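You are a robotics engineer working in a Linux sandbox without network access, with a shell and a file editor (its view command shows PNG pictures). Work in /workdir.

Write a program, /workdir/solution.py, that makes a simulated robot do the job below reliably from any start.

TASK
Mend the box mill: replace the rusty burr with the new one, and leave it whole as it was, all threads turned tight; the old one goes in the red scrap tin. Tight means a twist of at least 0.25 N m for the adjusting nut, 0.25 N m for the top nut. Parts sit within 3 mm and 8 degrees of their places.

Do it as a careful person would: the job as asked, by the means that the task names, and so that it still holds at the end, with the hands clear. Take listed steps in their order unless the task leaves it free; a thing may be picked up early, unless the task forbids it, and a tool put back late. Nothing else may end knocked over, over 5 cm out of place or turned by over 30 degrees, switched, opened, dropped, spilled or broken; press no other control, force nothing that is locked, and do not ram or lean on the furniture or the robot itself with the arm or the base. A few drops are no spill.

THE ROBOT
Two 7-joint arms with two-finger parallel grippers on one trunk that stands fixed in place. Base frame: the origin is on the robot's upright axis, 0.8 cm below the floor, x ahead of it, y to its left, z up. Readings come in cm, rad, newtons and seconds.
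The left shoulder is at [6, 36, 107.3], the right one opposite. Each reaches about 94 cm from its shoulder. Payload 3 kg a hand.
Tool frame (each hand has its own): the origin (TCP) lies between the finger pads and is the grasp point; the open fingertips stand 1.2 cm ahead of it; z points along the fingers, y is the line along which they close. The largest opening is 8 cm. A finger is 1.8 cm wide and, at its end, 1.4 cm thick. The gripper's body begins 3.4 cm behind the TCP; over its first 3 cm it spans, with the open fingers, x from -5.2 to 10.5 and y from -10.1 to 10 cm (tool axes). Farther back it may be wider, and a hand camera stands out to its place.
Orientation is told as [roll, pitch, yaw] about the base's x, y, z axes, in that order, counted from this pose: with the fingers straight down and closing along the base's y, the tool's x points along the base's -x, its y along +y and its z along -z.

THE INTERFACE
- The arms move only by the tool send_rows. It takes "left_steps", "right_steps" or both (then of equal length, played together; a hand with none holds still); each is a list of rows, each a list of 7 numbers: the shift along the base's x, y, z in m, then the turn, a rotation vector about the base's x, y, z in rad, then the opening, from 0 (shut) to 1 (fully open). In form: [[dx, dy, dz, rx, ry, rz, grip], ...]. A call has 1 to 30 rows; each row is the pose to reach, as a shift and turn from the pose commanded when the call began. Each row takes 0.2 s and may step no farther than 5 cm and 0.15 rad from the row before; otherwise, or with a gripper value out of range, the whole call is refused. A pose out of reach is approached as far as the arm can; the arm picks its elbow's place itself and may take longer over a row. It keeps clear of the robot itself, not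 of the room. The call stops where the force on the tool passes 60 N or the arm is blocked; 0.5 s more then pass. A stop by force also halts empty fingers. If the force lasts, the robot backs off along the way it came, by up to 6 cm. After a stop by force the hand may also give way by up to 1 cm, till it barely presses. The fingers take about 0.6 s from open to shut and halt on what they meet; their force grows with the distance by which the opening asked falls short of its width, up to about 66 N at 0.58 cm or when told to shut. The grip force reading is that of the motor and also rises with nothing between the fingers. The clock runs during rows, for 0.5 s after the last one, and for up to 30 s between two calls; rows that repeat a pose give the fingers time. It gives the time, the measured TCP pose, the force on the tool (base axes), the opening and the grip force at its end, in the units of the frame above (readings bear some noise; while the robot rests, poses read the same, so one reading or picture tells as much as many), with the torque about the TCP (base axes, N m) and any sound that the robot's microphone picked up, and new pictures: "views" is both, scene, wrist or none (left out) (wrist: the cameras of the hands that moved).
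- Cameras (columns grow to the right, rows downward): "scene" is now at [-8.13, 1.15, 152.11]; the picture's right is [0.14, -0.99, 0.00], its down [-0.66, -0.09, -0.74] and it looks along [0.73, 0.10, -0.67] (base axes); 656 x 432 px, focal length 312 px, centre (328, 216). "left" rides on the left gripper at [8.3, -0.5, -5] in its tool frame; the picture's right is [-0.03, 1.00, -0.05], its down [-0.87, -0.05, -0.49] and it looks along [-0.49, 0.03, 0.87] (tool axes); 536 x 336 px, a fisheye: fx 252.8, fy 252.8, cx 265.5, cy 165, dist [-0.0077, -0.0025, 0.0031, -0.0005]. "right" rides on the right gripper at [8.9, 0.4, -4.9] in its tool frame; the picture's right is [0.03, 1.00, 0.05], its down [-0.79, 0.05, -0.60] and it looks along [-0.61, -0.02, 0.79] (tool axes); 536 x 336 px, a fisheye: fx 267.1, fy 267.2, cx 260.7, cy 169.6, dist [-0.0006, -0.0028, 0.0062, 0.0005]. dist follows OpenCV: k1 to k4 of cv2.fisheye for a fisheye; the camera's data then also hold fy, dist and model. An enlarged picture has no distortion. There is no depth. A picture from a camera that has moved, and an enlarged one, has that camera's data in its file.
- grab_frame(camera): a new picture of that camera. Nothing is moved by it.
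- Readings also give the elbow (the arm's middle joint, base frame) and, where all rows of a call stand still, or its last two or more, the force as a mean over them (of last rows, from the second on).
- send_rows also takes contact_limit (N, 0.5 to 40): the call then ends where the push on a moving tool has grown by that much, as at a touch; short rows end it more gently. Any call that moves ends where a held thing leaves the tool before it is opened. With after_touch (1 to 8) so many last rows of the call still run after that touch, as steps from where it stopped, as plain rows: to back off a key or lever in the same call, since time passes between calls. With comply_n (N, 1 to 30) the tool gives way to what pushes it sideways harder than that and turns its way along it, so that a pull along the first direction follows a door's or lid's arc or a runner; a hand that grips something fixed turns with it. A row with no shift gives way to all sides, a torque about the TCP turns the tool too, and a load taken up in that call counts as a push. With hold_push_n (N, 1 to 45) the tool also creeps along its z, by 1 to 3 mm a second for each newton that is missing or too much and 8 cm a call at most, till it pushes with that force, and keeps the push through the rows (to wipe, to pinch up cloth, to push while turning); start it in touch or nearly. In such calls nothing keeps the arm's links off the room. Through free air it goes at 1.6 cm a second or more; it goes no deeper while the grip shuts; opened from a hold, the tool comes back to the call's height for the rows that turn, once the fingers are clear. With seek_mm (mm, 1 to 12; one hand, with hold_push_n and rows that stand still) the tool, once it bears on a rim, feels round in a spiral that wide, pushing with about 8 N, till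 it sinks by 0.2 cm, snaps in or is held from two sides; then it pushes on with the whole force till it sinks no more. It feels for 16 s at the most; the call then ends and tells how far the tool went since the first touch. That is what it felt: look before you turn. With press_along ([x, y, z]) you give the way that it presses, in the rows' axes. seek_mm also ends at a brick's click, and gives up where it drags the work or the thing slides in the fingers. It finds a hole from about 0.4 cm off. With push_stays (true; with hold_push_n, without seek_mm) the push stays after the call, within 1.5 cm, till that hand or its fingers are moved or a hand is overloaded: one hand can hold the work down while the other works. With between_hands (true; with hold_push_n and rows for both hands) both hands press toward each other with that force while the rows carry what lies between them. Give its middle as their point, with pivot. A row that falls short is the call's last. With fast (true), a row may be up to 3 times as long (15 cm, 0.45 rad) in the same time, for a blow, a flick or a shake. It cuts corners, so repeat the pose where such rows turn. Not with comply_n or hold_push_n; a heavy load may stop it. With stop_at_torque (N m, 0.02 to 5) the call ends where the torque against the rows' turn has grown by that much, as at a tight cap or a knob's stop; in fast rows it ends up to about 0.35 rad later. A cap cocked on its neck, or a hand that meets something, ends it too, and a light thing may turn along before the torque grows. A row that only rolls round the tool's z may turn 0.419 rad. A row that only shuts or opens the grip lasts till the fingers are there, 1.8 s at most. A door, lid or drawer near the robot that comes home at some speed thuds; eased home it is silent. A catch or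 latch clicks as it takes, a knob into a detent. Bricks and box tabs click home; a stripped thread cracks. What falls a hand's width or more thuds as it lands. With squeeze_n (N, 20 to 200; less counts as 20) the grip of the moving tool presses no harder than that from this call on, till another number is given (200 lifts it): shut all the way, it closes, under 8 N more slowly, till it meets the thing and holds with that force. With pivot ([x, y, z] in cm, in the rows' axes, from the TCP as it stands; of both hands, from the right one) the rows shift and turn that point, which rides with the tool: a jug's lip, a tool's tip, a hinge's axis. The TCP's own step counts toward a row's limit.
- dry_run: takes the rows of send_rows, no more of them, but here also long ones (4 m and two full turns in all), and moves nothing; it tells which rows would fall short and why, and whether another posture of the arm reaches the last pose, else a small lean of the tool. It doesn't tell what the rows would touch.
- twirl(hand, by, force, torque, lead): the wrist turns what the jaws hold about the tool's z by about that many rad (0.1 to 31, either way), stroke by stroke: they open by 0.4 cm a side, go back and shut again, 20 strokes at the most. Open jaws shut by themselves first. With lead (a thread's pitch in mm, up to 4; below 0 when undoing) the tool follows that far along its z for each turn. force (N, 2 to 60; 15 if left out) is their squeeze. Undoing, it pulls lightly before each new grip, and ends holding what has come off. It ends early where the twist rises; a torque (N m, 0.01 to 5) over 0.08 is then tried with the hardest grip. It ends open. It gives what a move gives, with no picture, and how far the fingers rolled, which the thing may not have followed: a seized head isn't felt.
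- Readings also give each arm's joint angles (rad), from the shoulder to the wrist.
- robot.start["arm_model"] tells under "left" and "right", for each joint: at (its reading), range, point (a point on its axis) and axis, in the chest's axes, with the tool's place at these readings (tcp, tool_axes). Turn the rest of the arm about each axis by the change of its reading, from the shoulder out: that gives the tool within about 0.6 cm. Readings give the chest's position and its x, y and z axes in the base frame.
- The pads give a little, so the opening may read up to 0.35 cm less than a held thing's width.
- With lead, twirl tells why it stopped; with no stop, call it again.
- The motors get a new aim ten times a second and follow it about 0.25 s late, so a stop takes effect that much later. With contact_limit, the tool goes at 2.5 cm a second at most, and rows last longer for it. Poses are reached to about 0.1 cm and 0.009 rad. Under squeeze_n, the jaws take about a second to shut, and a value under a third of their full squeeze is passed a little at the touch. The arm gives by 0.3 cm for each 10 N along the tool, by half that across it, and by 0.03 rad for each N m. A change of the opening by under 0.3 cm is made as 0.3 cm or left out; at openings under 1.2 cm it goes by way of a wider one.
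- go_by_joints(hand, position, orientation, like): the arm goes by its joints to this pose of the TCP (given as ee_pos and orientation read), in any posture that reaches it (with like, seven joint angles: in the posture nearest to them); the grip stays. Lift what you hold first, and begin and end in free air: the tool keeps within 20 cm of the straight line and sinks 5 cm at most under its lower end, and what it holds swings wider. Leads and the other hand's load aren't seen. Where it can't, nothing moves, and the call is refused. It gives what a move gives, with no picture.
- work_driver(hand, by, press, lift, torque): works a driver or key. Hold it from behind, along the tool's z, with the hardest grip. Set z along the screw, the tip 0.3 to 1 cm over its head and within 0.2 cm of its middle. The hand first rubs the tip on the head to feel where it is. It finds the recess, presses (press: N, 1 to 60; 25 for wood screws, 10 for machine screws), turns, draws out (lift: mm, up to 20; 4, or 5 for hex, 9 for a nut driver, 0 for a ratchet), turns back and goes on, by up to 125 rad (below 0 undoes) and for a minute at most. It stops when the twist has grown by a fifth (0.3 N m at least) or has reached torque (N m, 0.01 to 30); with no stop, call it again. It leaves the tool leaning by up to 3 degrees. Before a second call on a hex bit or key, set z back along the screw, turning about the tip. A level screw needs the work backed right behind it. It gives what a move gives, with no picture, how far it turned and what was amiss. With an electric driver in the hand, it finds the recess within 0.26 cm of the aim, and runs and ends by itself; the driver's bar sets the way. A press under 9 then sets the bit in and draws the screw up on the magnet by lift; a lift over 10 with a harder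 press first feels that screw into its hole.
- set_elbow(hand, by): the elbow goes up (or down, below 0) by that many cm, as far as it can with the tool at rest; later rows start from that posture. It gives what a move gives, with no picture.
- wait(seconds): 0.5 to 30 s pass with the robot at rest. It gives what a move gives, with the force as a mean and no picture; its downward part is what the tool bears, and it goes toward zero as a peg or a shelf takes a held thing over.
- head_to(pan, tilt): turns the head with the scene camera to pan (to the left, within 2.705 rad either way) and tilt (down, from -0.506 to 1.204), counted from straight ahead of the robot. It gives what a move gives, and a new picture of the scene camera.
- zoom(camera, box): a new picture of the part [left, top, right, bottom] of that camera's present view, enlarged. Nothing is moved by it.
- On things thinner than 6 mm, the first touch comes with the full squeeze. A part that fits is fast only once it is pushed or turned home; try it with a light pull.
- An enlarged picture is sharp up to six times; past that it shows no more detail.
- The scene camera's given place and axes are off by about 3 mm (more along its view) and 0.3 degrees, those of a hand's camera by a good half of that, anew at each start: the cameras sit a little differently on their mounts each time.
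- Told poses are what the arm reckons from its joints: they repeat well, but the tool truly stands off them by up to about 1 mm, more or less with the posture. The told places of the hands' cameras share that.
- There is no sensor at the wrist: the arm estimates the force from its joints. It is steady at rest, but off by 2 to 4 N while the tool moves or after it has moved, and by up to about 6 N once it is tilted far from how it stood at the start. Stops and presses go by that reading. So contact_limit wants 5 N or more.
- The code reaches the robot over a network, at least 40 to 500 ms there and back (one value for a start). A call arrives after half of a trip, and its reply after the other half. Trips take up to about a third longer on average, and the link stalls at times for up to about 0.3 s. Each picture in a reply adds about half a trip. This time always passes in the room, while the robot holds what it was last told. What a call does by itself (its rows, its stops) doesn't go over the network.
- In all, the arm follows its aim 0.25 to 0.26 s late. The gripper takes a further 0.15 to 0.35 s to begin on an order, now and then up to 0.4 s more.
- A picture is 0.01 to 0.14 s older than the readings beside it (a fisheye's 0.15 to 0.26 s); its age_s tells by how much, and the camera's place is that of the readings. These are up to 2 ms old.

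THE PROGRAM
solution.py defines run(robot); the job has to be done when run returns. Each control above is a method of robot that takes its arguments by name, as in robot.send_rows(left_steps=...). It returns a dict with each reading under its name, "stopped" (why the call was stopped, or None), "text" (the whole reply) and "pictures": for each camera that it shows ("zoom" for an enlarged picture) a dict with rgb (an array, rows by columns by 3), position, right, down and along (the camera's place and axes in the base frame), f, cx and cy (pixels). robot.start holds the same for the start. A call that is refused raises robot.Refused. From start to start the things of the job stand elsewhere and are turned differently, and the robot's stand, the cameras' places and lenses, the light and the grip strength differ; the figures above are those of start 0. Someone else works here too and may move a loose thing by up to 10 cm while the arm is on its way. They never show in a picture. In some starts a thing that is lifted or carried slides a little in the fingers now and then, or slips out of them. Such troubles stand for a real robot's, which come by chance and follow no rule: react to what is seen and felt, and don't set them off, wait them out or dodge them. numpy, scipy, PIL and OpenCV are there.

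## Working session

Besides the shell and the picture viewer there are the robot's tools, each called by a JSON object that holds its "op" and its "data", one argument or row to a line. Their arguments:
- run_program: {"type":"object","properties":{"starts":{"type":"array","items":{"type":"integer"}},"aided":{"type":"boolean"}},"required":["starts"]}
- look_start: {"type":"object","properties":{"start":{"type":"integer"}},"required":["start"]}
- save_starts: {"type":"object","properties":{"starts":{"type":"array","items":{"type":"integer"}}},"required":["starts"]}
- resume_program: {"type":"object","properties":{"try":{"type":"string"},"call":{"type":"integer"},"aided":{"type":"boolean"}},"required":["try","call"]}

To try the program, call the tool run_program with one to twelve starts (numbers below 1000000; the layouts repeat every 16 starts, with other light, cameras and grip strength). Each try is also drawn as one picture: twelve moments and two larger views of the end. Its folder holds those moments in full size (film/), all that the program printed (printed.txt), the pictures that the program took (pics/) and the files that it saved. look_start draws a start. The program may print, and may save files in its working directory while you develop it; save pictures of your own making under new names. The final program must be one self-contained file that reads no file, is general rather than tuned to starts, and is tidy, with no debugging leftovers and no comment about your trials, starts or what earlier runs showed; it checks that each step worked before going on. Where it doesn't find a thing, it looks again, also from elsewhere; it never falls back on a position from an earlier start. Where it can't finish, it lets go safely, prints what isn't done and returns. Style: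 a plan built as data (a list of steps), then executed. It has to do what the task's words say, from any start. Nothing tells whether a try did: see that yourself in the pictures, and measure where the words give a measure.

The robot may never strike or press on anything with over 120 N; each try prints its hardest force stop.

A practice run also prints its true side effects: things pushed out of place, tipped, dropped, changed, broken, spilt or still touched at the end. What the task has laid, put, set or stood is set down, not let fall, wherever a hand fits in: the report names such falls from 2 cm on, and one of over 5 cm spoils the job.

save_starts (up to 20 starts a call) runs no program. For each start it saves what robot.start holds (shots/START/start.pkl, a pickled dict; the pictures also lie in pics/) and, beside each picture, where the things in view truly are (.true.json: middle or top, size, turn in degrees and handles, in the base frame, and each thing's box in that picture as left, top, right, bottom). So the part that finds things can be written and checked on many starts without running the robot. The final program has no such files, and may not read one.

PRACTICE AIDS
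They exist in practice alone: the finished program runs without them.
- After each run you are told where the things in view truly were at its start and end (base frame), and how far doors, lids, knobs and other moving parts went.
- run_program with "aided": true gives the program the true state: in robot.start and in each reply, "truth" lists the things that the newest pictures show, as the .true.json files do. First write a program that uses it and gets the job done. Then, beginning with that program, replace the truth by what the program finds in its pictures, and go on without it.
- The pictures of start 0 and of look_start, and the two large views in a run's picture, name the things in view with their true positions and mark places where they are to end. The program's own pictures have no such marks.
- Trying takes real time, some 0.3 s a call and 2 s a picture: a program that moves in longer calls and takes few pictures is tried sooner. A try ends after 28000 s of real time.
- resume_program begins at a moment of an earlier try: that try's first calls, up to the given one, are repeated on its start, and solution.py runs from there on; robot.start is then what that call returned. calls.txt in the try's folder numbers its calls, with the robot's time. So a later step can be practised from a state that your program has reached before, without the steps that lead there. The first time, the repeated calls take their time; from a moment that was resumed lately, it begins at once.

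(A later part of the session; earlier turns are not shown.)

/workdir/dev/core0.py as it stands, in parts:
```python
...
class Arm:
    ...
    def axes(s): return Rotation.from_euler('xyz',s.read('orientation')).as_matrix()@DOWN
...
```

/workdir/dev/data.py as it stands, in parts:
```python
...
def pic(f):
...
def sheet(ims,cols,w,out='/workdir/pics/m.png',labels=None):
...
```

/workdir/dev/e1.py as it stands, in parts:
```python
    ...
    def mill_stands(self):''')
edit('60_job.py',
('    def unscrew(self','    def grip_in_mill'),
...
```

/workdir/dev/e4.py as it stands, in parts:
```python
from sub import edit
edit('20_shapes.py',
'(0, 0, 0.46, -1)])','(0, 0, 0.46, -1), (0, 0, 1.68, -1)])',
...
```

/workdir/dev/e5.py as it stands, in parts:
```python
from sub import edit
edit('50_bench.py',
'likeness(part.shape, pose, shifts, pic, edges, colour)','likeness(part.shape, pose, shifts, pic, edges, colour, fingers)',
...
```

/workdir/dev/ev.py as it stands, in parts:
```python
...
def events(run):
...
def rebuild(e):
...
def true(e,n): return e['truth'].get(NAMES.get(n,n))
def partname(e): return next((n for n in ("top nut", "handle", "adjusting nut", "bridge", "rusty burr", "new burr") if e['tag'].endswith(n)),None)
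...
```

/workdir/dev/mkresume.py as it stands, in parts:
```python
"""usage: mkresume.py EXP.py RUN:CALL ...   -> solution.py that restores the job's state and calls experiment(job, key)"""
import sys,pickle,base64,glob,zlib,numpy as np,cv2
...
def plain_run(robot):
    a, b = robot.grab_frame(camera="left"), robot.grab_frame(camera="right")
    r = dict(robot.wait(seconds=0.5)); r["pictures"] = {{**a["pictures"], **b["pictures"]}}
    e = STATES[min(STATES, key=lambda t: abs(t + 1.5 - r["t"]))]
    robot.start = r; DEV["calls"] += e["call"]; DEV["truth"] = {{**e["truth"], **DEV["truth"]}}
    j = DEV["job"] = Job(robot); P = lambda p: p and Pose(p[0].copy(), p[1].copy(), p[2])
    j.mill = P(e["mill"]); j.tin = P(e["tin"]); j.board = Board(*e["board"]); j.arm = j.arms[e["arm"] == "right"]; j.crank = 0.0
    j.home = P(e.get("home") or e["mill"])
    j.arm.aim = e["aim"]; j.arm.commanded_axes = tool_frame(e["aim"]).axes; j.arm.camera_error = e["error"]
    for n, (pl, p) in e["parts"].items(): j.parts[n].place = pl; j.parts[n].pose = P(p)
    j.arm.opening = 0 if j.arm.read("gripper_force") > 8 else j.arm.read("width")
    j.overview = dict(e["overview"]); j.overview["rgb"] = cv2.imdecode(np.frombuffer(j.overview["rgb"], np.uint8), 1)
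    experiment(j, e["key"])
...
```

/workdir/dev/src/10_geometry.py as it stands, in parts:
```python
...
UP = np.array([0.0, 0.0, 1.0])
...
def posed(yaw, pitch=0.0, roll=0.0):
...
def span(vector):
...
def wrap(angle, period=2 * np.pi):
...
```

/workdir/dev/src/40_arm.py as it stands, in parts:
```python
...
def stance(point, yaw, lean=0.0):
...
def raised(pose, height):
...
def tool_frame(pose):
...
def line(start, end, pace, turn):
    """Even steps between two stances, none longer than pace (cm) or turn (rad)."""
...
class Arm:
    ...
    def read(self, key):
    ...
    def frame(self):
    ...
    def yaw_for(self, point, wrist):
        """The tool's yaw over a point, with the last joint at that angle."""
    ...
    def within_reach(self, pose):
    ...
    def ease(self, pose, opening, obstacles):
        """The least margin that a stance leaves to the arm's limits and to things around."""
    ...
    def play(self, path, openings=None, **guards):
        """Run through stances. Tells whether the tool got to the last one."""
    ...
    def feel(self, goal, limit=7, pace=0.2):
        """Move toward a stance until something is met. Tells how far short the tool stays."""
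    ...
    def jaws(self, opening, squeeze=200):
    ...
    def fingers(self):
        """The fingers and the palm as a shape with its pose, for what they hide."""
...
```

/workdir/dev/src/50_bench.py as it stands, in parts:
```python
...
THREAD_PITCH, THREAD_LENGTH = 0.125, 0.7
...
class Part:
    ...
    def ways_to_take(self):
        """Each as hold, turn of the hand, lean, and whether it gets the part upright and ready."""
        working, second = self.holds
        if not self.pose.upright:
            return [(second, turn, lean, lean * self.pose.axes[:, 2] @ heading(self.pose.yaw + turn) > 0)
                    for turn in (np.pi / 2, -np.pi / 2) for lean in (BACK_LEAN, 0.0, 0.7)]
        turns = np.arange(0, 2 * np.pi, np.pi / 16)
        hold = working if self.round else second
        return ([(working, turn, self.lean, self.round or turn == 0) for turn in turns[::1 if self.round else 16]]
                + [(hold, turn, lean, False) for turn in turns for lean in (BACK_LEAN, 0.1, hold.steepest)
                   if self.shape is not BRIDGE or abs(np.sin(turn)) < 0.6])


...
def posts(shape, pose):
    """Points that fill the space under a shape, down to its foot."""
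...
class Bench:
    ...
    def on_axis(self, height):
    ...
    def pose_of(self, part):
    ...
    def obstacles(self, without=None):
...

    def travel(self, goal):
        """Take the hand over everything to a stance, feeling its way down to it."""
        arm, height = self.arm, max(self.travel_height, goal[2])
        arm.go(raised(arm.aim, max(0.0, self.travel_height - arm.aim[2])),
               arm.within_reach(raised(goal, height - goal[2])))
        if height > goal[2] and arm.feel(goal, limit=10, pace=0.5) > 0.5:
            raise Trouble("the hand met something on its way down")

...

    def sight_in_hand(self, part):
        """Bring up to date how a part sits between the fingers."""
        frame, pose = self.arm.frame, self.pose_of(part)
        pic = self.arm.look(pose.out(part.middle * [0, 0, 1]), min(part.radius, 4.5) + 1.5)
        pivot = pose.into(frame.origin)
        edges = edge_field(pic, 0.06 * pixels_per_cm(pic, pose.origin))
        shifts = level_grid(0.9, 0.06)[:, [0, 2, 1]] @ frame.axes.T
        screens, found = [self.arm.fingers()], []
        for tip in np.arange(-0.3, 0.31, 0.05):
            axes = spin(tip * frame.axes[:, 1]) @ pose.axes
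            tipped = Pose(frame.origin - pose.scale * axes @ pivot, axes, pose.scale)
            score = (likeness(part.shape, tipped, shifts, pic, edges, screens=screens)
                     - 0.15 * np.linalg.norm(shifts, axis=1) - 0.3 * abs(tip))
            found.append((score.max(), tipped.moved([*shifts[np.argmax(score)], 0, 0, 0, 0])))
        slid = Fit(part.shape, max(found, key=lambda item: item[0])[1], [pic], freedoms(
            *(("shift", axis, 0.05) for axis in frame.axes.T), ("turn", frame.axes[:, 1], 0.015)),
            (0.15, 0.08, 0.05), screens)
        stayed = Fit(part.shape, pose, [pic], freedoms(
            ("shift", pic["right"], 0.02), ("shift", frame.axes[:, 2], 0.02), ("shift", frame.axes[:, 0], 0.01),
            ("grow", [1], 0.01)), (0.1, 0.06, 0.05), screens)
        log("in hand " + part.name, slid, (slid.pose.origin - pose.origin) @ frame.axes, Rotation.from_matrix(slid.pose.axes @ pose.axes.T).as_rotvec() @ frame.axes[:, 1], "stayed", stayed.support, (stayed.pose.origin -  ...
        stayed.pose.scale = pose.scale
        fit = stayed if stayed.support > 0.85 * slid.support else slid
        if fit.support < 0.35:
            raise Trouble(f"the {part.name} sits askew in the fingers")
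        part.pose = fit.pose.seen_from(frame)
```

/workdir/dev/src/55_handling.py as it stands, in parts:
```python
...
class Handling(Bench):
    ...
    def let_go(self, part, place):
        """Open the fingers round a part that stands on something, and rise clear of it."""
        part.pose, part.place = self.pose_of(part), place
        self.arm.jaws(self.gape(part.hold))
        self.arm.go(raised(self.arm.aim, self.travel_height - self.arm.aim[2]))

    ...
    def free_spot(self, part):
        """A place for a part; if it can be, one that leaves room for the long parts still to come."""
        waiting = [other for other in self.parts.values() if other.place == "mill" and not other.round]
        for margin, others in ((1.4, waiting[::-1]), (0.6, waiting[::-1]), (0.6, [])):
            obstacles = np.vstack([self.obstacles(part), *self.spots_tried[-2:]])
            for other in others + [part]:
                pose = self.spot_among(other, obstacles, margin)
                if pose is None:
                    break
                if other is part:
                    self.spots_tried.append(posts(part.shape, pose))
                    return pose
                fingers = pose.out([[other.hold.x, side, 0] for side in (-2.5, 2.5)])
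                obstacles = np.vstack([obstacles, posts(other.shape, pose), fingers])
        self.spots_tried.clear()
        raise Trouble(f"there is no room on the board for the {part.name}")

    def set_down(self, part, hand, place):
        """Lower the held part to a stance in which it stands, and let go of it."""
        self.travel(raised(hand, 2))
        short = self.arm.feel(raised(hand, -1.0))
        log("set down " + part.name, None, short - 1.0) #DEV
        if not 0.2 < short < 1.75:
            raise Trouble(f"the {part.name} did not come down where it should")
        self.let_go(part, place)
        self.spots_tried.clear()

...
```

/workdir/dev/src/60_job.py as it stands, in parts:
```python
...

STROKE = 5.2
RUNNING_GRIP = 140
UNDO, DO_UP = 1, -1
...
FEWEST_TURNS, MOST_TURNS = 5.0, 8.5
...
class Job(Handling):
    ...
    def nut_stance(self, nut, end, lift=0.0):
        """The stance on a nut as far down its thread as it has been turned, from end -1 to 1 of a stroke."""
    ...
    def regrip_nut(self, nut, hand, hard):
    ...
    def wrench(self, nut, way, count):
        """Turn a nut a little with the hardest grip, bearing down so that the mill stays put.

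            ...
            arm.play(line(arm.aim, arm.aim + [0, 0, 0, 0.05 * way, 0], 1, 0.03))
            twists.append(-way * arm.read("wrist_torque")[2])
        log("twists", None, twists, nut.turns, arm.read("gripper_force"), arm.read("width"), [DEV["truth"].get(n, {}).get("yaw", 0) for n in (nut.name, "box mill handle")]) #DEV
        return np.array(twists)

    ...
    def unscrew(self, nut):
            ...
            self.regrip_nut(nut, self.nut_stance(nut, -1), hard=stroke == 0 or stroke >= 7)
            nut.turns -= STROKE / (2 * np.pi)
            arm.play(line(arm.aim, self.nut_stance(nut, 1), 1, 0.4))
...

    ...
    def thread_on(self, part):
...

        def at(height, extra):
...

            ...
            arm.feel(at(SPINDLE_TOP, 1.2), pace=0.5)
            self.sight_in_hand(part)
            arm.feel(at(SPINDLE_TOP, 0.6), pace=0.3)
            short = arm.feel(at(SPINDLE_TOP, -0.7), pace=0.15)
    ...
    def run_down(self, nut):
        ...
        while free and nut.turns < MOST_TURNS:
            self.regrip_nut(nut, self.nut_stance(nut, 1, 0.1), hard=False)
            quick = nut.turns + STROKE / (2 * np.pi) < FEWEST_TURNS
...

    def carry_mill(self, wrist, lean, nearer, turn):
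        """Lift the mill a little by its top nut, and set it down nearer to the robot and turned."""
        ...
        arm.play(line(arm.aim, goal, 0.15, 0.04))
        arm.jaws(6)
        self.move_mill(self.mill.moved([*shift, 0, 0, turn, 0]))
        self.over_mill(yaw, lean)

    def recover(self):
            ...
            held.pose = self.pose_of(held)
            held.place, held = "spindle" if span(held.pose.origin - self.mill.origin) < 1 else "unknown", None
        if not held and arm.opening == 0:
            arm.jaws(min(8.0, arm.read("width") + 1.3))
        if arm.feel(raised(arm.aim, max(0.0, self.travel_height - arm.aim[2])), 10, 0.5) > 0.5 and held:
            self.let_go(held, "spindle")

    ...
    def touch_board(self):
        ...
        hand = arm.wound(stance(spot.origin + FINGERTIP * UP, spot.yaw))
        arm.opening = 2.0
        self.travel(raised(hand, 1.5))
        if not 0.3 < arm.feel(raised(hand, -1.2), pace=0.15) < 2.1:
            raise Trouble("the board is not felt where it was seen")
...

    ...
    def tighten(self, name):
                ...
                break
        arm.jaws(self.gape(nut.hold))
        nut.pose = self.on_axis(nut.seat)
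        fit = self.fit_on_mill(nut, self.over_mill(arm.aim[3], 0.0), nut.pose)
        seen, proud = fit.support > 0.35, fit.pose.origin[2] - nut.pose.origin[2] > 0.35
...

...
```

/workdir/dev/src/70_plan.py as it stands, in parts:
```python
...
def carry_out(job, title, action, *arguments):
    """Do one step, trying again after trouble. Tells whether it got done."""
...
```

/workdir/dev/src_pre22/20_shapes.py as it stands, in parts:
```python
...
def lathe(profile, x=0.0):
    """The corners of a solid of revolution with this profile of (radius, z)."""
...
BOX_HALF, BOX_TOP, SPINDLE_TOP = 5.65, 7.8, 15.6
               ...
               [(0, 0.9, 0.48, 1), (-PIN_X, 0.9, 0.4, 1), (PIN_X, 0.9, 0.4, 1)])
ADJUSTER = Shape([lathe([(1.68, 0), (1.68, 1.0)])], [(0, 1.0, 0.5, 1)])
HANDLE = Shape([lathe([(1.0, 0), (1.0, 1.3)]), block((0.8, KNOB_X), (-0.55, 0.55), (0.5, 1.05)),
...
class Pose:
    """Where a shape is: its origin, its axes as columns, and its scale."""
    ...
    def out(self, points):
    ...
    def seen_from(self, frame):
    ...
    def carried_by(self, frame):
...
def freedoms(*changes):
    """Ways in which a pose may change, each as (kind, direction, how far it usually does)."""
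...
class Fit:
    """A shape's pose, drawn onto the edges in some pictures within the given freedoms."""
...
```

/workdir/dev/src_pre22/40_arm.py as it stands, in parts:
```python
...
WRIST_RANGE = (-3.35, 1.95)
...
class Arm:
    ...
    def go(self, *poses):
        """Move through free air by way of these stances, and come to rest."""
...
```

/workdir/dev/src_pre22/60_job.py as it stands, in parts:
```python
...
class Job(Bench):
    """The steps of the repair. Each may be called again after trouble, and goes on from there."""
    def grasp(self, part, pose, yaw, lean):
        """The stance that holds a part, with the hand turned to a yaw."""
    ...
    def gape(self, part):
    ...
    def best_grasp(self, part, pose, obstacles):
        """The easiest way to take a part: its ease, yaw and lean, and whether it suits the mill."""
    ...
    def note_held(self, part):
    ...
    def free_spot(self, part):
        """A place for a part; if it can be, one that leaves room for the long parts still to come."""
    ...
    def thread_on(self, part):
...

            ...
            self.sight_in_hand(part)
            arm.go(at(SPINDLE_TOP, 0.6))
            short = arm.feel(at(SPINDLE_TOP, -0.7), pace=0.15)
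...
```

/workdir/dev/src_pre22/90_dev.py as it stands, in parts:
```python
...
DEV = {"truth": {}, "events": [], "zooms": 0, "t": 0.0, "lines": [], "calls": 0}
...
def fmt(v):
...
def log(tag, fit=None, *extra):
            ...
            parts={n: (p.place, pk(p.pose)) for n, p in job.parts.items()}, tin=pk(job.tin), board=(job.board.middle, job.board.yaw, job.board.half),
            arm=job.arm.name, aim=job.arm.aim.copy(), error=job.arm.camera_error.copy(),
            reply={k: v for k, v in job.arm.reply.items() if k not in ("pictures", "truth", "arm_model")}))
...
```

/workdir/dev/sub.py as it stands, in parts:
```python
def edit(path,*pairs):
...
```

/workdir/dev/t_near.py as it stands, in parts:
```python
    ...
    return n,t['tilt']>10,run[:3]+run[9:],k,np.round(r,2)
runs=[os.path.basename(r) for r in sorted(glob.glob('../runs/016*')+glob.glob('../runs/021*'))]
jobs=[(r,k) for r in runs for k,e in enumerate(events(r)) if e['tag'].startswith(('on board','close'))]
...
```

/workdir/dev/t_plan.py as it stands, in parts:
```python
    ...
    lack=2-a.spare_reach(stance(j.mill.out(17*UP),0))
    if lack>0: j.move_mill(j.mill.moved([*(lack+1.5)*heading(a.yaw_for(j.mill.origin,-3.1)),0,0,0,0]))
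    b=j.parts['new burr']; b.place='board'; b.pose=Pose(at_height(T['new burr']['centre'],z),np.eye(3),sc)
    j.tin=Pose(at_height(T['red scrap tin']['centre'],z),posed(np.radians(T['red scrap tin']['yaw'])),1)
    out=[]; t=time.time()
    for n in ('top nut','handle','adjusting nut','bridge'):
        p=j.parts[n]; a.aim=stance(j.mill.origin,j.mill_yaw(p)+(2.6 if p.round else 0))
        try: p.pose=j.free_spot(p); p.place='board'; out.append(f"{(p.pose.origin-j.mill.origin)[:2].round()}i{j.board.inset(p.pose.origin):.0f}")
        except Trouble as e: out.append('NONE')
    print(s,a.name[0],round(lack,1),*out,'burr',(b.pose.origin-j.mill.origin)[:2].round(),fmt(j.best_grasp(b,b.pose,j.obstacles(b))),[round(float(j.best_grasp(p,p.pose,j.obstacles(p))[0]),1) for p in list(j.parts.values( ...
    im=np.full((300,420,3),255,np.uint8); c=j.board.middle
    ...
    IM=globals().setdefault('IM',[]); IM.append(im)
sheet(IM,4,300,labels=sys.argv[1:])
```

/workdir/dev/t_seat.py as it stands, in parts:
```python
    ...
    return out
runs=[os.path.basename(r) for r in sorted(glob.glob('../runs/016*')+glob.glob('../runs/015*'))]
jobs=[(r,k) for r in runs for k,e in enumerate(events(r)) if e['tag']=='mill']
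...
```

```bash
cd /workdir/dev && python3 - <<'E'
from sub import edit
edit('50_bench.py','    def travel(self, goal):','''    def risen(self):
        """The hand's stance, lifted over everything."""
        return raised(self.arm.aim, max(0.0, self.travel_height - self.arm.aim[2]))

    def travel(self, goal):''',
'''        arm.go(raised(arm.aim, max(0.0, self.travel_height - arm.aim[2])),
               arm.within_reach(raised(goal, height - goal[2])))''','''        arm.go(self.risen(), arm.within_reach(raised(goal, height - goal[2])))''')
edit('55_handling.py','self.arm.go(raised(self.arm.aim, self.travel_height - self.arm.aim[2]))','self.arm.go(self.risen())',
'''                    self.spots_tried.append(posts(part.shape, pose))
''','',
'''        self.travel(raised(hand, 2))
''','''        self.spots_tried.append(posts(part.shape, part.pose.carried_by(tool_frame(hand))))
        self.travel(raised(hand, 2))
''','short < 1.75:','short < 1.35 + 0.4 * len(self.spots_tried):')
edit('60_job.py',
('            self.regrip_nut(nut, self.nut_stance(nut, 1, 0.1), hard=False)','    def carry_mill'),'''            self.regrip_nut(nut, self.nut_stance(nut, 1, 0.2), hard=False)
            quick = nut.turns + STROKE / TURN < FEWEST_TURNS
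            if nut.turns == 0 or not quick:
                arm.play(line(arm.aim, raised(arm.aim, -0.25), 0.15, 0.1))
            begin, end = arm.aim, arm.aim - stance(THREAD_PITCH * STROKE / TURN * UP, STROKE)
            limit = 0.5 if quick else float(np.clip(0.3 - arm.read("wrist_torque")[2], 0.15, 0.5))
            free = arm.play(line(begin, end, 1, 0.4 if quick else 0.175), stop_at_torque=limit)
            nut.turns += max(0.0, begin[3] - arm.aim[3]) / TURN

''',
'STROKE = 5.2\n','TURN, STROKE = 2 * np.pi, 5.2\n',
'nut.turns -= STROKE / (2 * np.pi)','nut.turns -= STROKE / TURN',
'''            twists.append(-way * arm.read("wrist_torque")[2])
''','''            twists.append(-way * arm.read("wrist_torque")[2])
            nut.turns -= 0.05 * way / TURN
''',
'arm.feel(at(SPINDLE_TOP, 0.6), pace=0.3)','arm.go(at(SPINDLE_TOP, 0.6))',
'''        arm.jaws(6)
''','''        arm.jaws(6)
        arm.go(self.risen())
''',
'''        arm.jaws(self.gape(nut.hold))
''','''        arm.jaws(self.gape(nut.hold))
        arm.go(self.risen())
''',
'''            held.place, held = "spindle" if span(held.pose.origin - self.mill.origin) < 1 else "unknown", None
''','''            held.place = "spindle" if span(held.pose.origin - self.mill.origin) < 1 else "unknown"
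            held = None
''',
'arm.feel(raised(arm.aim, max(0.0, self.travel_height - arm.aim[2])), 10, 0.5)','arm.feel(self.risen(), 10, 0.5)',
'''        arm.opening = 2.0
''','''        arm.opening = 2.0
        self.spots_tried.append(spot.origin)
''')
E
cat > t_hand.py <<'E'
from ev import *
from multiprocessing import Pool
def one(a):
    run,k=a; e=events(run)[k]
    j,p=rebuild(e); n=partname(e); part=j.parts[n]; t=true(e,n); ax=j.arm.frame.axes
    b=j.pose_of(part).out(part.middle)-t['centre']; DEV['job']=j
    try: j.sight_in_hand(part); a=j.pose_of(part).out(part.middle)-t['centre']
    except Trouble: a=b*0+9
    return n,run,e['call'],b,a,t['tilt'],DEV['lines'][-1]
runs=sys.argv[1:] or [os.path.basename(r) for r in sorted(glob.glob('../runs/016*')+glob.glob('../runs/021*'))]
O=Pool(2).map(one,[(r,k) for r in runs for k,e in enumerate(events(r)) if e['tag'].startswith('in hand')])
for n in sorted({o[0] for o in O}):
    A=[o for o in O if o[0]==n]
    print(n,len(A),'before',np.percentile([span(o[3]) for o in A],[50,90,100]),'after',np.percentile([span(o[4]) for o in A],[50,90,100]))
    for o in A:
        if np.linalg.norm(o[3]-o[4])>.08: print('  ',o[1],o[2],o[3],o[4],o[5],o[6].split('sup')[1][:5],o[6].split('|')[1][:80])
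E
time python3 t_hand.py
```

```text
adjusting nut 22 before [0.06 0.11 0.13] after [0.09 0.18 0.21]
   016_start10 99 [ 0.02 -0.03  0.09] [-0.    0.03 -0.05] 0  1.00  [-0.06 -0.01  0.14] 0.01 stayed 0.5 [0.   0.   0.01]
   016_start11 108 [ 0.01 -0.05 -0.18] [-0.01  0.18 -0.13] 0  0.94  [-0.23 -0.01 -0.05] -0.0 stayed 0.23 [-0.  0. -0.]
   016_start11 214 [-0.08  0.01  0.01] [ 0.08 -0.19 -0.13] 0  0.78  [-0.26  0.01  0.14] -0.0 stayed 0.63 [-0.  0. -0.]
   016_start13 107 [-0.06  0.01 -0.06] [ 0.01  0.17 -0.02] 0  0.88  [-0.17 -0.04 -0.05] -0.0 stayed 0.34 [-0.  0. -0.]
   016_start13 197 [-0.06  0.1  -0.07] [-0.05 -0.03 -0.07] 0  0.90  [-0.12 -0.05 -0.  ] 0.0 stayed 0.41 [ 0.  0. -0.]
   016_start3 117 [-0.03  0.01 -0.29] [-0.17 -0.07 -0.18] 0  0.79  [-0.16  0.   -0.11] -0.01 stayed 0.3 [0. 0. 0.]
   016_start6 99 [ 0.08 -0.05  0.18] [ 0.05  0.13 -0.  ] 0  0.98  [-0.18  0.02  0.19] 0.0 stayed 0.59 [-0.  0. -0.]
   016_start6 191 [0.08 0.07 0.1 ] [ 0.15 -0.1  -0.02] 0  0.87  [-0.18 -0.03  0.13] 0.0 stayed 0.56 [ 0. -0.  0.]
   016_start8 101 [ 0.05 -0.02  0.05] [-0.15 -0.15 -0.01] 0  0.85  [-0.24 -0.01  0.05] -0.0 stayed 0.25 [0. 0. 0.]
   021_start12 140 [-0.01 -0.04  0.12] [-0.01  0.08 -0.12] 0  0.99  [-0.12  0.    0.24] -0.0 stayed 0.36 [ 0. -0.  0.]
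   021_start14 138 [-0.04  0.04 -0.07] [-0.03  0.15 -0.06] 0  0.90  [-0.12 -0.02 -0.01] -0.0 stayed 0.3 [-0.  0. -0.]
   021_start15 119 [0.04 0.02 0.13] [ 0.1  -0.01  0.08] 0  0.74  [ 0.06 -0.06  0.05] 0.05 stayed 0.5 [ 0. -0.  0.]
   021_start17 133 [-0.12 -0.03  0.09] [-0.01  0.02  0.03] 0  0.91  [0.14 0.01 0.06] 0.04 stayed 0.51 [ 0. -0. -0.]
   021_start2 125 [-0.05 -0.02  0.06] [-0.05  0.09 -0.13] 0  0.95  [-0.11  0.    0.19] -0.0 stayed 0.14 [ 0. -0.  0.]
   021_start5 130 [-0.01 -0.01  0.07] [-0.01  0.03 -0.12] 0  0.96  [-0.04 -0.    0.19] -0.01 stayed 0.39 [0. 0. 0.]
bridge 20 before [0.07 0.1  0.14] after [0.07 0.12 0.14]
   016_start3 132 [-0.03 -0.    0.  ] [ 0.    0.14 -0.27] 0  0.54  [-0.15  0.05  0.27] -0.04 stayed 0.34 [0.   0.01 0.  ]
   016_start3 205 [-0.07 -0.06  0.05] [-0.06 -0.   -0.04] 0  0.60  [-0.05  0.02  0.09] 0.0 stayed 0.48 [ 0. -0.  0.]
   016_start4 178 [-0.01  0.02 -0.05] [-0.05  0.08 -0.12] 0  0.54  [ 0.07 -0.03  0.08] 0.0 stayed 0.39 [-0. -0. -0.]
   016_start6 171 [ 0.03 -0.1   0.06] [ 0.05 -0.03 -0.11] 0  0.64  [ 0.07 -0.    0.17] -0.01 stayed 0.38 [ 0.   -0.01  0.  ]
   016_start8 116 [-0.02  0.01 -0.01] [-0.    0.1   0.01] 0  0.75  [-0.08 -0.05 -0.03] -0.0 stayed 0.42 [-0.   -0.02 -0.  ]
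   021_start14 159 [-0.02 -0.06  0.07] [0.03 0.04 0.04] 0  0.52  [0.11 0.02 0.03] -0.0 stayed 0.42 [-0. -0.  0.]
handle 21 before [0.08 0.14 0.17] after [ 0.12  0.3  12.73]
   016_start1 243 [ 0.06 -0.02  0.05] [ 0.03 -0.12 -0.15] 0  0.57  [-0.01 -0.03  0.01] 0.05 stayed 0.45 [-0.   -0.01 -0.  ]
   016_start10 68 [ 0.02 -0.11 -0.06] [ 0.04 -0.17 -0.37] 7  0.64  [-0.01 -0.01  0.12] 0.05 stayed 0.52 [-0.  0. -0.]
   016_start11 270 [-0.06 -0.04  0.03] [ 0.01 -0.3  -0.38] 0  0.41  [-0.25  0.06  0.41] 0.0 stayed 0.2 [0.   0.01 0.  ]
   016_start13 260 [-0.01  0.06 -0.11] [-0.06  0.02 -0.04] 0  0.59  [-0.06 -0.03 -0.07] -0.0 stayed 0.43 [-0.   -0.01 -0.  ]
   016_start3 82 [-0.06  0.06  0.1 ] [-0.27 -0.2   0.03] 7  0.62  [ 0.24  0.03 -0.15] -0.05 stayed 0.27 [0. 0. 0.]
   016_start6 249 [-0.   -0.02  0.05] [-0.01 -0.14 -0.25] 0  0.67  [-0.    0.03  0.08] 0.06 stayed 0.53 [0.   0.01 0.  ]
   021_start15 84 [ 0.05 -0.02 -0.08] [9. 9. 9.] 7  0.37  [-0.16 -0.03  0.19] -0.05 stayed 0.34 [-0.   -0.01 -0.  ]
new burr 7 before [0.09 0.15 0.16] after [0.08 0.14 0.15]
   016_start13 158 [-0.14  0.03 -0.16] [-0.12  0.07 -0.08] 0  0.82  [ 0.06 -0.05 -0.06] 0.0 stayed 0.59 [-0. -0. -0.]
rusty burr 11 before [0.06 0.1  0.14] after [0.07 0.15 0.15]
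   016_start10 129 [ 0.03 -0.07 -0.11] [-0.07 -0.06 -0.1 ] 0  0.85  [-0.06 -0.04 -0.06] 0.0 stayed 0.59 [-0.  0. -0.]
   016_start13 137 [-0.09 -0.02 -0.12] [-0.09  0.05  0.01] 0  0.90  [ 0.06 -0.06 -0.12] -0.0 stayed 0.67 [-0. -0. -0.]
   016_start4 137 [ 0.03  0.04 -0.01] [ 0.04  0.06 -0.1 ] 0  0.92  [-0.05 -0.02  0.07] -0.0 stayed 0.57 [0.   0.   0.01]
   016_start8 131 [-0.06 -0.   -0.04] [-0.15 -0.02 -0.03] 0  0.89  [-0.06 -0.02 -0.06] 0.0 stayed 0.32 [-0. -0.  0.]
top nut 23 before [0.05 0.11 0.13] after [0.05 0.11 0.17]
   016_start10 53 [0.04 0.02 0.08] [ 0.04  0.01 -0.05] 0  0.89  [0.02 0.   0.14] -0.0 stayed 0.36 [-0. -0. -0.]
   016_start13 282 [-0.04  0.05 -0.09] [-0.02  0.   -0.02] 0  0.80  [-0.15 -0.01 -0.07] -0.1 stayed 0.45 [-0.  0. -0.]
   016_start6 53 [ 0.07 -0.01  0.25] [0.07 0.07 0.01] 0  0.70  [ 0.02 -0.    0.23] 0.1 stayed 0.53 [ 0. -0.  0.]
   021_start12 63 [-0.02 -0.06  0.21] [-0.02  0.06 -0.1 ] 0  0.86  [-0.17  0.    0.31] -0.05 stayed 0.52 [0. 0. 0.]
   021_start14 67 [ 0.01 -0.06 -0.1 ] [ 0.04 -0.11  0.09] 0  0.73  [ 0.05 -0.02 -0.18] 0.0 stayed 0.31 [0. 0. 0.]
   021_start17 64 [-0.01  0.01  0.22] [0.02 0.03 0.02] 0  0.95  [ 0.08 -0.    0.2 ] 0.05 stayed 0.59 [0. 0. 0.]
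   021_start2 64 [0.04 0.04 0.11] [ 0.03  0.06 -0.04] 0  0.97  [0.03 0.01 0.14] 0.05 stayed 0.19 [ 0. -0.  0.]
   021_start7 63 [0.03 0.01 0.13] [-0.01  0.17 -0.13] 0  0.77  [-0.17  0.01  0.26] -0.0 stayed 0.53 [0. 0. 0.]
   021_start9 63 [ 0.   -0.08  0.18] [-0.03  0.03 -0.02] 0  0.47  [-0.11  0.01  0.19] -0.0 stayed 0.35 [-0. -0. -0.]
real	0m11.098s
user	0m20.491s
sys	0m0.681s
```

```bash
cd /workdir/dev && python3 - <<'E'
from sub import edit
s=open('src/50_bench.py').read()
i=s.index('        slid = Fit(part.shape')
s=s[:i]+'''        fit = Fit(part.shape, max(found, key=lambda item: item[0])[1], [pic], freedoms(
            *(("shift", axis, 0.05) for axis in frame.axes.T), ("turn", frame.axes[:, 1], 0.015)),
            (0.15, 0.08, 0.05), screens)
        shift = np.linalg.norm(np.cross(fit.pose.origin - pose.origin, pic["along"]))
        tip = Rotation.from_matrix(fit.pose.axes @ pose.axes.T).magnitude()
        log("in hand " + part.name, fit, (fit.pose.origin - pose.origin) @ frame.axes, shift, tip) #DEV
        if fit.support > 0.35 and shift + 2 * tip > least:
            part.pose = fit.pose.seen_from(frame)
'''
open('src/50_bench.py','w').write(s)
edit('50_bench.py','''    def sight_in_hand(self, part):
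        """Bring up to date how a part sits between the fingers."""''','''    def sight_in_hand(self, part, least):
        """Look whether a part has slid between the fingers by at least that much, and note it."""''')
edit('60_job.py','self.sight_in_hand(part)','self.sight_in_hand(part, 0.0 if attempt else 0.45)')
edit('20_shapes.py','lathe([(1.68, 0), (1.68, 1.0)])','lathe([(1.655, 0), (1.655, 1.0)])')
edit('90_dev.py','arm=job.arm.name,','extra={n: (tuple(p.hold), p.yaw_on_mill, p.turns) for n, p in job.parts.items()}, first_yaw=job.first_yaw, arm=job.arm.name,')
E
sed -i 's/j.sight_in_hand(part);/j.sight_in_hand(part,0.45);/' t_hand.py && python3 t_hand.py
python3 - <<'E'
s=open('mkresume.py').read()
s=s.replace('''    j.home = P(e.get("home") or e["mill"])
''','''    j.first_yaw = e.get("first_yaw", j.mill.yaw)
    for n, (hold, y, t) in e.get("extra", {{}}).items(): j.parts[n].yaw_on_mill = y; j.parts[n].turns = t
    if "extra" not in e: j.parts["bridge"].yaw_on_mill = np.pi * (abs(wrap(j.mill.yaw - j.arm.yaw_for(j.mill.origin, np.mean(WRIST_RANGE)))) > np.pi / 2)
''')
open('mkresume.py','w').write(s)
s=open('t_plan.py').read()
s=s.replace("try: p.pose=j.free_spot(p)","p.pose=Pose(j.on_axis(p.seat).origin,posed(a.aim[3]),sc); a.aim=j.grasp(p.pose,p.hold,0,0); a.reply={a.name+'_ee_pos':a.aim[:3],a.name+'_orientation':[0,0,a.aim[3]]}; j.note_held(p)\n        try: p.pose=j.free_spot(p)")
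s=s.replace("fmt(j.best_grasp(b,b.pose,j.obstacles(b))),[round(float(j.best_grasp(p,p.pose,j.obstacles(p))[0]),1) for p in list(j.parts.values())[:4]]","fmt(j.best_grasp(b)[1:]),[bool(j.best_grasp(p)[-1]) for p in list(j.parts.values())[:4]]").replace("(lack+1.5)*","min(4,lack+1.5)*")
open('t_plan.py','w').write(s)
E
python3 t_plan.py $(seq 0 15)
```

```text
adjusting nut 22 before [0.06 0.11 0.13] after [0.06 0.11 0.13]
bridge 20 before [0.07 0.1  0.14] after [0.07 0.1  0.14]
handle 21 before [0.08 0.14 0.17] after [0.08 0.14 0.17]
new burr 7 before [0.09 0.15 0.16] after [0.09 0.15 0.16]
rusty burr 11 before [0.06 0.1  0.14] after [0.06 0.1  0.14]
top nut 23 before [0.05 0.11 0.13] after [0.05 0.11 0.13]
0 l -16.2 [  8. -19.]i13 [-8. 16.]i6 [ 11. -15.]i9 [ 1. 19.]i10 burr [ -4. -12.] [4.91 1.   0.  ] [True, False, True, True] 6.6
1 r -8.9 [-11. -19.]i3 [  6. -20.]i7 [  6. -26.]i4 [ 1. 17.]i6 burr [ -7. -12.] [4.52 0.68 1.  ] [True, True, True, True] 5.8
2 l -3.4 [-12. -11.]i6 [-2. 26.]i11 [ 3. 16.]i9 [-5. 17.]i10 burr [-15.  -3.] [3.93 0.68 1.  ] [True, True, True, True] 4.3
3 r 3.1 [-15. -16.]i5 [  2. -21.]i5 [ -7. -14.]i12 [ -2. -25.]i8 burr [-11.  -9.] [3.14 0.68 1.  ] [True, True, True, True] 5.9
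4 l -3.1 [ -6. -14.]i7 [-5. 16.]i4 [-2. 23.]i6 [ 4. 16.]i13 burr [-14. -19.] [4.12 0.68 1.  ] [True, True, True, True] 4.9
5 l -22.2 [  3. -22.]i5 [ 10. -14.]i14 [-4. 22.]i8 [ 1. 16.]i11 burr [  4. -16.] [5.11 0.68 1.  ] [True, True, True, True] 5.6
6 l -8.6 [ 2. 19.]i6 [ 7. 17.]i7 [ -6. -18.]i4 [  2. -17.]i11 burr [ -3. -12.] [4.52 0.68 1.  ] [True, True, True, True] 4.2
7 l -20.7 [ 1. 17.]i8 [-6. 16.]i7 [  7. -23.]i13 [  3. -16.]i11 burr [ -4. -20.] [3.73 0.68 1.  ] [True, True, True, True] 4.9
8 r -6.6 [ -6. -18.]i6 [-3. 18.]i4 [ 10. -11.]i9 [  4. -16.]i15 burr [ -8. -14.] [4.71 0.68 1.  ] [True, True, True, True] 5.5
9 l -9.1 [-5. 22.]i9 [ -2. -17.]i14 [-11.  20.]i8 [-3. 18.]i12 burr [ -5. -12.] [4.52 0.68 1.  ] [True, True, True, True] 4.6
10 l -23.5 [-7. 13.]i8 [  6. -17.]i14 [-12.  14.]i5 [  1. -22.]i8 burr [  3. -12.] [4.91 0.68 1.  ] [True, True, True, True] 4.2
11 l -6.8 [-9. 13.]i7 [-7. 18.]i8 [-0. 29.]i7 [-1. 18.]i14 burr [-12.   0.] [3.34 1.   0.  ] [True, True, True, True] 4.5
12 l -4.8 [-4. 22.]i7 [ -3. -17.]i8 [-6. 15.]i6 [ 2. 17.]i13 burr [ -9. -20.] [4.32 0.68 1.  ] [True, True, True, True] 4.5
13 l -3.6 [ 3. 18.]i8 [-2. 18.]i8 [-8. 20.]i7 [ -7. -14.]i10 burr [-14. -11.] [4.32 0.68 1.  ] [True, True, True, True] 4.8
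14 l -3.5 [-6. 16.]i7 [ 1. 19.]i5 [-10.  20.]i4 [ -2. -17.]i10 burr [-11. -25.] [4.12 0.68 1.  ] [True, True, True, True] 4.7
15 l -0.3 [-8. 15.]i8 [-2. 18.]i6 [-11.  20.]i5 [ -7. -15.]i11 burr [-15.  -8.] [4.52 0.68 1.  ] [True, True, True, True] 4.6
```

```bash
cd /workdir/dev && cat > /tmp/p.py <<'E'
    for lean in (0.68,1.0):
        ob=j.obstacles(b); print('   lean',lean,max((round(a.ease(j.grasp(b.pose,b.hold,t,lean),j.gape(b.hold,2.2),ob),2),round(t,2)) for t in np.arange(0,6.28,np.pi/16)))
    continue
E
python3 - <<'E'
s=open('t_plan.py').read()
s=s.replace("    out=[]; t=time.time()\n",open('/tmp/p.py').read().replace('    for lean','    print(s)\n    for lean')+"    out=[]\n").replace('sheet(IM','#')
open('t_plan2.py','w').write(s)
E
python3 t_plan2.py 0 16 32 11 27 43 6 22 9 25 10 26 | tr '\n' ' ' | sed 's/np.float64//g'
```

```text
0    lean 0.68 ((0.18), (4.32))    lean 1.0 ((1.49), (4.91)) 16    lean 0.68 ((0.07), (4.12))    lean 1.0 ((1.26), (4.32)) 32    lean 0.68 ((0.18), (4.32))    lean 1.0 ((1.49), (4.91)) 11    lean 0.68 ((-0.03), (3.14))    lean 1.0 ((2.76), (3.14)) 27    lean 0.68 ((-0.03), (3.14))    lean 1.0 ((2.76), (3.14)) 43    lean 0.68 ((-0.03), (3.14))    lean 1.0 ((2.76), (3.14)) 6    lean 0.68 ((-0.6), (4.52))    lean 1.0 ((1.03), (4.52)) 22    lean 0.68 ((-0.6), (4.52))    lean 1.0 ((1.03), (4.52)) 9    lean 0.68 ((0.36), (4.12))    lean 1.0 ((0.97), (3.53)) 25    lean 0.68 ((0.36), (4.12))    lean 1.0 ((0.97), (3.53)) 10    lean 0.68 ((-0.29), (4.52))    lean 1.0 ((1.86), (4.52)) 26    lean 0.68 ((-0.29), (4.52))    lean 1.0 ((1.86), (4.52)) 
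```

```bash
cd /workdir/dev && sed -i 's/^    print(s)$/    print(s)\n    for q in list(j.parts.values())[:5]: q.place="unknown"/' t_plan2.py && python3 t_plan2.py 0 11 6 9 10 | tr '\n' ' ' | sed 's/np.float64//g'; grep -h "grasp new" ../runs/015*/log.txt ../runs/016*/log.txt | cut -d'|' -f2
```

```text
0    lean 0.68 ((0.31), (4.52))    lean 1.0 ((1.76), (4.91)) 11    lean 0.68 ((-0.03), (3.14))    lean 1.0 ((2.76), (3.14)) 6    lean 0.68 ((0.52), (4.52))    lean 1.0 ((2.35), (3.93)) 9    lean 0.68 ((1.97), (4.52))    lean 1.0 ((0.97), (3.53)) 10    lean 0.68 ((0.97), (4.91))    lean 1.0 ((3.39), (5.3))  1.81 4.91 0.9 False
 1.69 4.71 0.68 True
 0.87 3.53 0.68 True
 0.96 4.91 0.68 True
 2.31 2.95 0.9 False
 1.5 3.14 0.68 True
 3.28 2.95 0.68 True
 1.41 1.18 0.0 False
 1.84 1.18 0.68 True
 3.09 2.55 0.68 True
 0.59 4.52 0.68 True
 1.27 3.14 0.68 True
```

```bash
cd /workdir/dev && cat > x4.py <<'E'
def experiment(job, key):
    for p in job.parts.values():
        if p.place == "hand": p.place = "unknown"
    if "start7" in key:
        h = job.parts["handle"]; h.yaw_on_mill = h.pose.yaw - job.mill.yaw
        for _ in range(3):
            carry_out(job, "off", Job.remove, "handle")
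            carry_out(job, "on", Job.put_on, "handle")
    else:
        for _ in range(3):
            carry_out(job, "off", Job.take_off, job.parts["rusty burr"])
            carry_out(job, "on", Job.thread_on, job.parts["rusty burr"])
E
python3 mkresume.py x4.py 021_start7:76 021_start15:175
```

```text
021_start7:76 166.7 == drop handle
021_start15:175 374.4 == drop rusty burr
```

{"op": "resume_program", "data": {
  "try": "021_start7",
  "call": 76,
  "aided": true
}}

```text
start 7: the program ran to its end; ended at 499 s after 143 calls; force stops 0; side effects: none; picture: runs/022_start7/film.png
truly, at the start (base frame, cm): wooden box mill middle [61.2, 29.1, 84.6], turned -77.0 degrees; new burr middle [57.7, 9.1, 78.4], turned 120.0 degrees; mill bridge middle [61.6, 29.2, 88.4], turned -77.0 degrees; box mill handle middle [62.5, 25.5, 91.7], turned -77.0 degrees; adjusting nut middle [61.6, 29.2, 89.4], turned -77.0 degrees; top nut middle [61.6, 29.2, 92.3], turned 10.0 degrees; rusty burr middle [61.6, 29.2, 86.2], turned -77.0 degrees; red scrap tin top [62.0, -1.5, 77.1], turned -148.0 degrees; red scrap tin middle [62.0, -1.5, 77.6], turned 122.0 degrees; orange half middle [89.3, -12.9, 78.1], turned 52.0 degrees; mending board middle [65.4, 23.6, 76.1], turned -82.0 degrees; measure button middle [49.4, 63.3, 78.4], slid to -0.0 (shut 0.0, open 0.3); laser measure middle [51.2, 62.8, 76.9], turned -16.0 degrees; orange half middle [95.3, -10.6, 78.1], turned 51.0 degrees; fruit plate middle [93.0, -13.5, 76.6], turned 51.0 degrees
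truly, at the end (base frame, cm): wooden box mill middle [61.0, 29.2, 84.6], turned -77.0 degrees; new burr middle [57.7, 9.1, 78.4], turned 120.0 degrees; mill bridge middle [61.5, 29.3, 88.4], turned -77.0 degrees; box mill handle middle [62.4, 25.5, 91.5], turned -76.0 degrees; adjusting nut middle [61.5, 29.3, 89.4], turned -77.0 degrees; top nut middle [61.5, 29.3, 92.8], turned -98.0 degrees; rusty burr middle [61.4, 29.3, 86.2], turned -77.0 degrees; red scrap tin top [62.0, -1.5, 77.1], turned -148.0 degrees; mending board middle [65.4, 23.6, 76.1], turned -82.0 degrees; red scrap tin middle [62.0, -1.5, 77.6], turned 122.0 degrees; box mill leaflet middle [102.6, 20.5, 88.8], turned -81.0 degrees; laser measure middle [51.2, 62.8, 76.9], turned -16.0 degrees; measure button middle [49.4, 63.3, 78.4], slid to -0.0 (shut 0.0, open 0.3)
truly, parts that move: measure button slides from 0 (shut) to 3 (open) mm: -0 at the start, -0 to -0 on the way, -0 at the end; wire bail turns from 0 (shut) to 115 (open) degrees: 0 at the start, 0 to 0 on the way, 0 at the end
t 499 calls 219 zooms 26 real 605 cpu 64
```

{"op": "resume_program", "data": {
  "try": "021_start15",
  "call": 175,
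  "aided": true
}}

```text
start 15: the program ran to its end; ended at 2377 s after 1147 calls; force stops 0; side effects: mill burr old is still touched; mill nut was dropped, not set down; mill bridge was dropped, not set down; mill handle was dropped, not set down; picture: runs/023_start15/film.png
truly, at the start (base frame, cm): wooden box mill middle [78.8, 14.1, 85.5], turned -100.0 degrees; new burr middle [64.1, 6.1, 79.3], turned -138.0 degrees; mill bridge middle [79.2, 14.0, 89.4], turned -100.0 degrees; box mill handle middle [78.5, 10.3, 92.8], turned -100.0 degrees; adjusting nut middle [79.2, 14.0, 90.3], turned -100.0 degrees; top nut middle [79.2, 14.0, 93.2], turned 102.0 degrees; rusty burr middle [79.2, 14.0, 87.2], turned -100.0 degrees; red scrap tin top [66.0, -13.4, 78.0], turned -88.0 degrees; measure button middle [68.2, 49.5, 79.4], slid to -0.0 (shut 0.0, open 0.3); laser measure middle [69.9, 50.1, 77.8], turned 20.0 degrees; red scrap tin middle [66.0, -13.4, 78.4], turned -178.0 degrees; wire bail middle [101.4, 33.6, 106.8], turned to 0.0 degrees (shut 0.0, open 115.0); bottle stopper middle [101.4, 33.6, 107.3], turned 13.0 degrees; orange half middle [85.6, -37.1, 79.1], turned 44.0 degrees
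truly, at the end (base frame, cm): wooden box mill middle [83.7, 14.4, 85.5], turned -99.0 degrees; new burr middle [65.0, 6.0, 79.3], turned -138.0 degrees; mill bridge middle [78.3, 3.9, 78.1], turned -3.0 degrees; box mill handle middle [77.1, -16.5, 78.9], turned 75.0 degrees; adjusting nut middle [85.2, 16.1, 87.4], turned 77.0 degrees; top nut middle [83.4, 48.2, 77.6], turned -157.0 degrees; rusty burr middle [84.3, 14.4, 96.7], turned -99.0 degrees; red scrap tin top [66.7, -14.1, 78.0], turned -92.0 degrees; mending board middle [78.1, 7.8, 77.0], turned -94.0 degrees; bottle stopper middle [101.4, 33.6, 107.3], turned 13.0 degrees; glass water bottle middle [101.4, 33.6, 91.9], turned 13.0 degrees; box mill leaflet middle [107.8, -6.1, 89.7], turned -103.0 degrees; red scrap tin middle [66.7, -14.1, 78.4], turned 178.0 degrees; measure button middle [68.2, 49.5, 79.4], slid to -0.0 (shut 0.0, open 0.3); laser measure middle [69.9, 50.1, 77.8], turned 20.0 degrees; glass globe vase middle [123.4, 30.0, 88.0], turned -43.0 degrees
truly, parts that move: measure button slides from 0 (shut) to 3 (open) mm: -0 at the start, -0 to -0 on the way, -0 at the end; wire bail turns from 0 (shut) to 115 (open) degrees: 0 at the start, 0 to 0 on the way, 0 at the end
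on: the rusty burr does not go down the spindle
on: the rusty burr does not go down the spindle
on: the rusty burr does not go down the spindle
on: the rusty burr does not go down the spindle
on: the rusty burr does not go down the spindle
on: the rusty burr does not go down the spindle
on: the rusty burr does not go down the spindle
on: the rusty burr does not go down the spindle
on: the rusty burr does not go down the spindle
on: the rusty burr does not go down the spindle
on: the rusty burr does not go down the spindle
on: the rusty burr does not go down the spindle
on: the rusty burr does not go down the spindle
on: the rusty burr does not go down the spindle
on: the rusty burr does not go down the spindle
on: the rusty burr does not go down the spindle
on: the rusty burr does not go down the spindle
on: the rusty burr does not go down the spindle
on: the rusty burr does not go down the spindle
on: the rusty burr does not go down the spindle
on: the rusty burr does not go down the spindle
t 2377 calls 1322 zooms 128 real 4785 cpu 54
```

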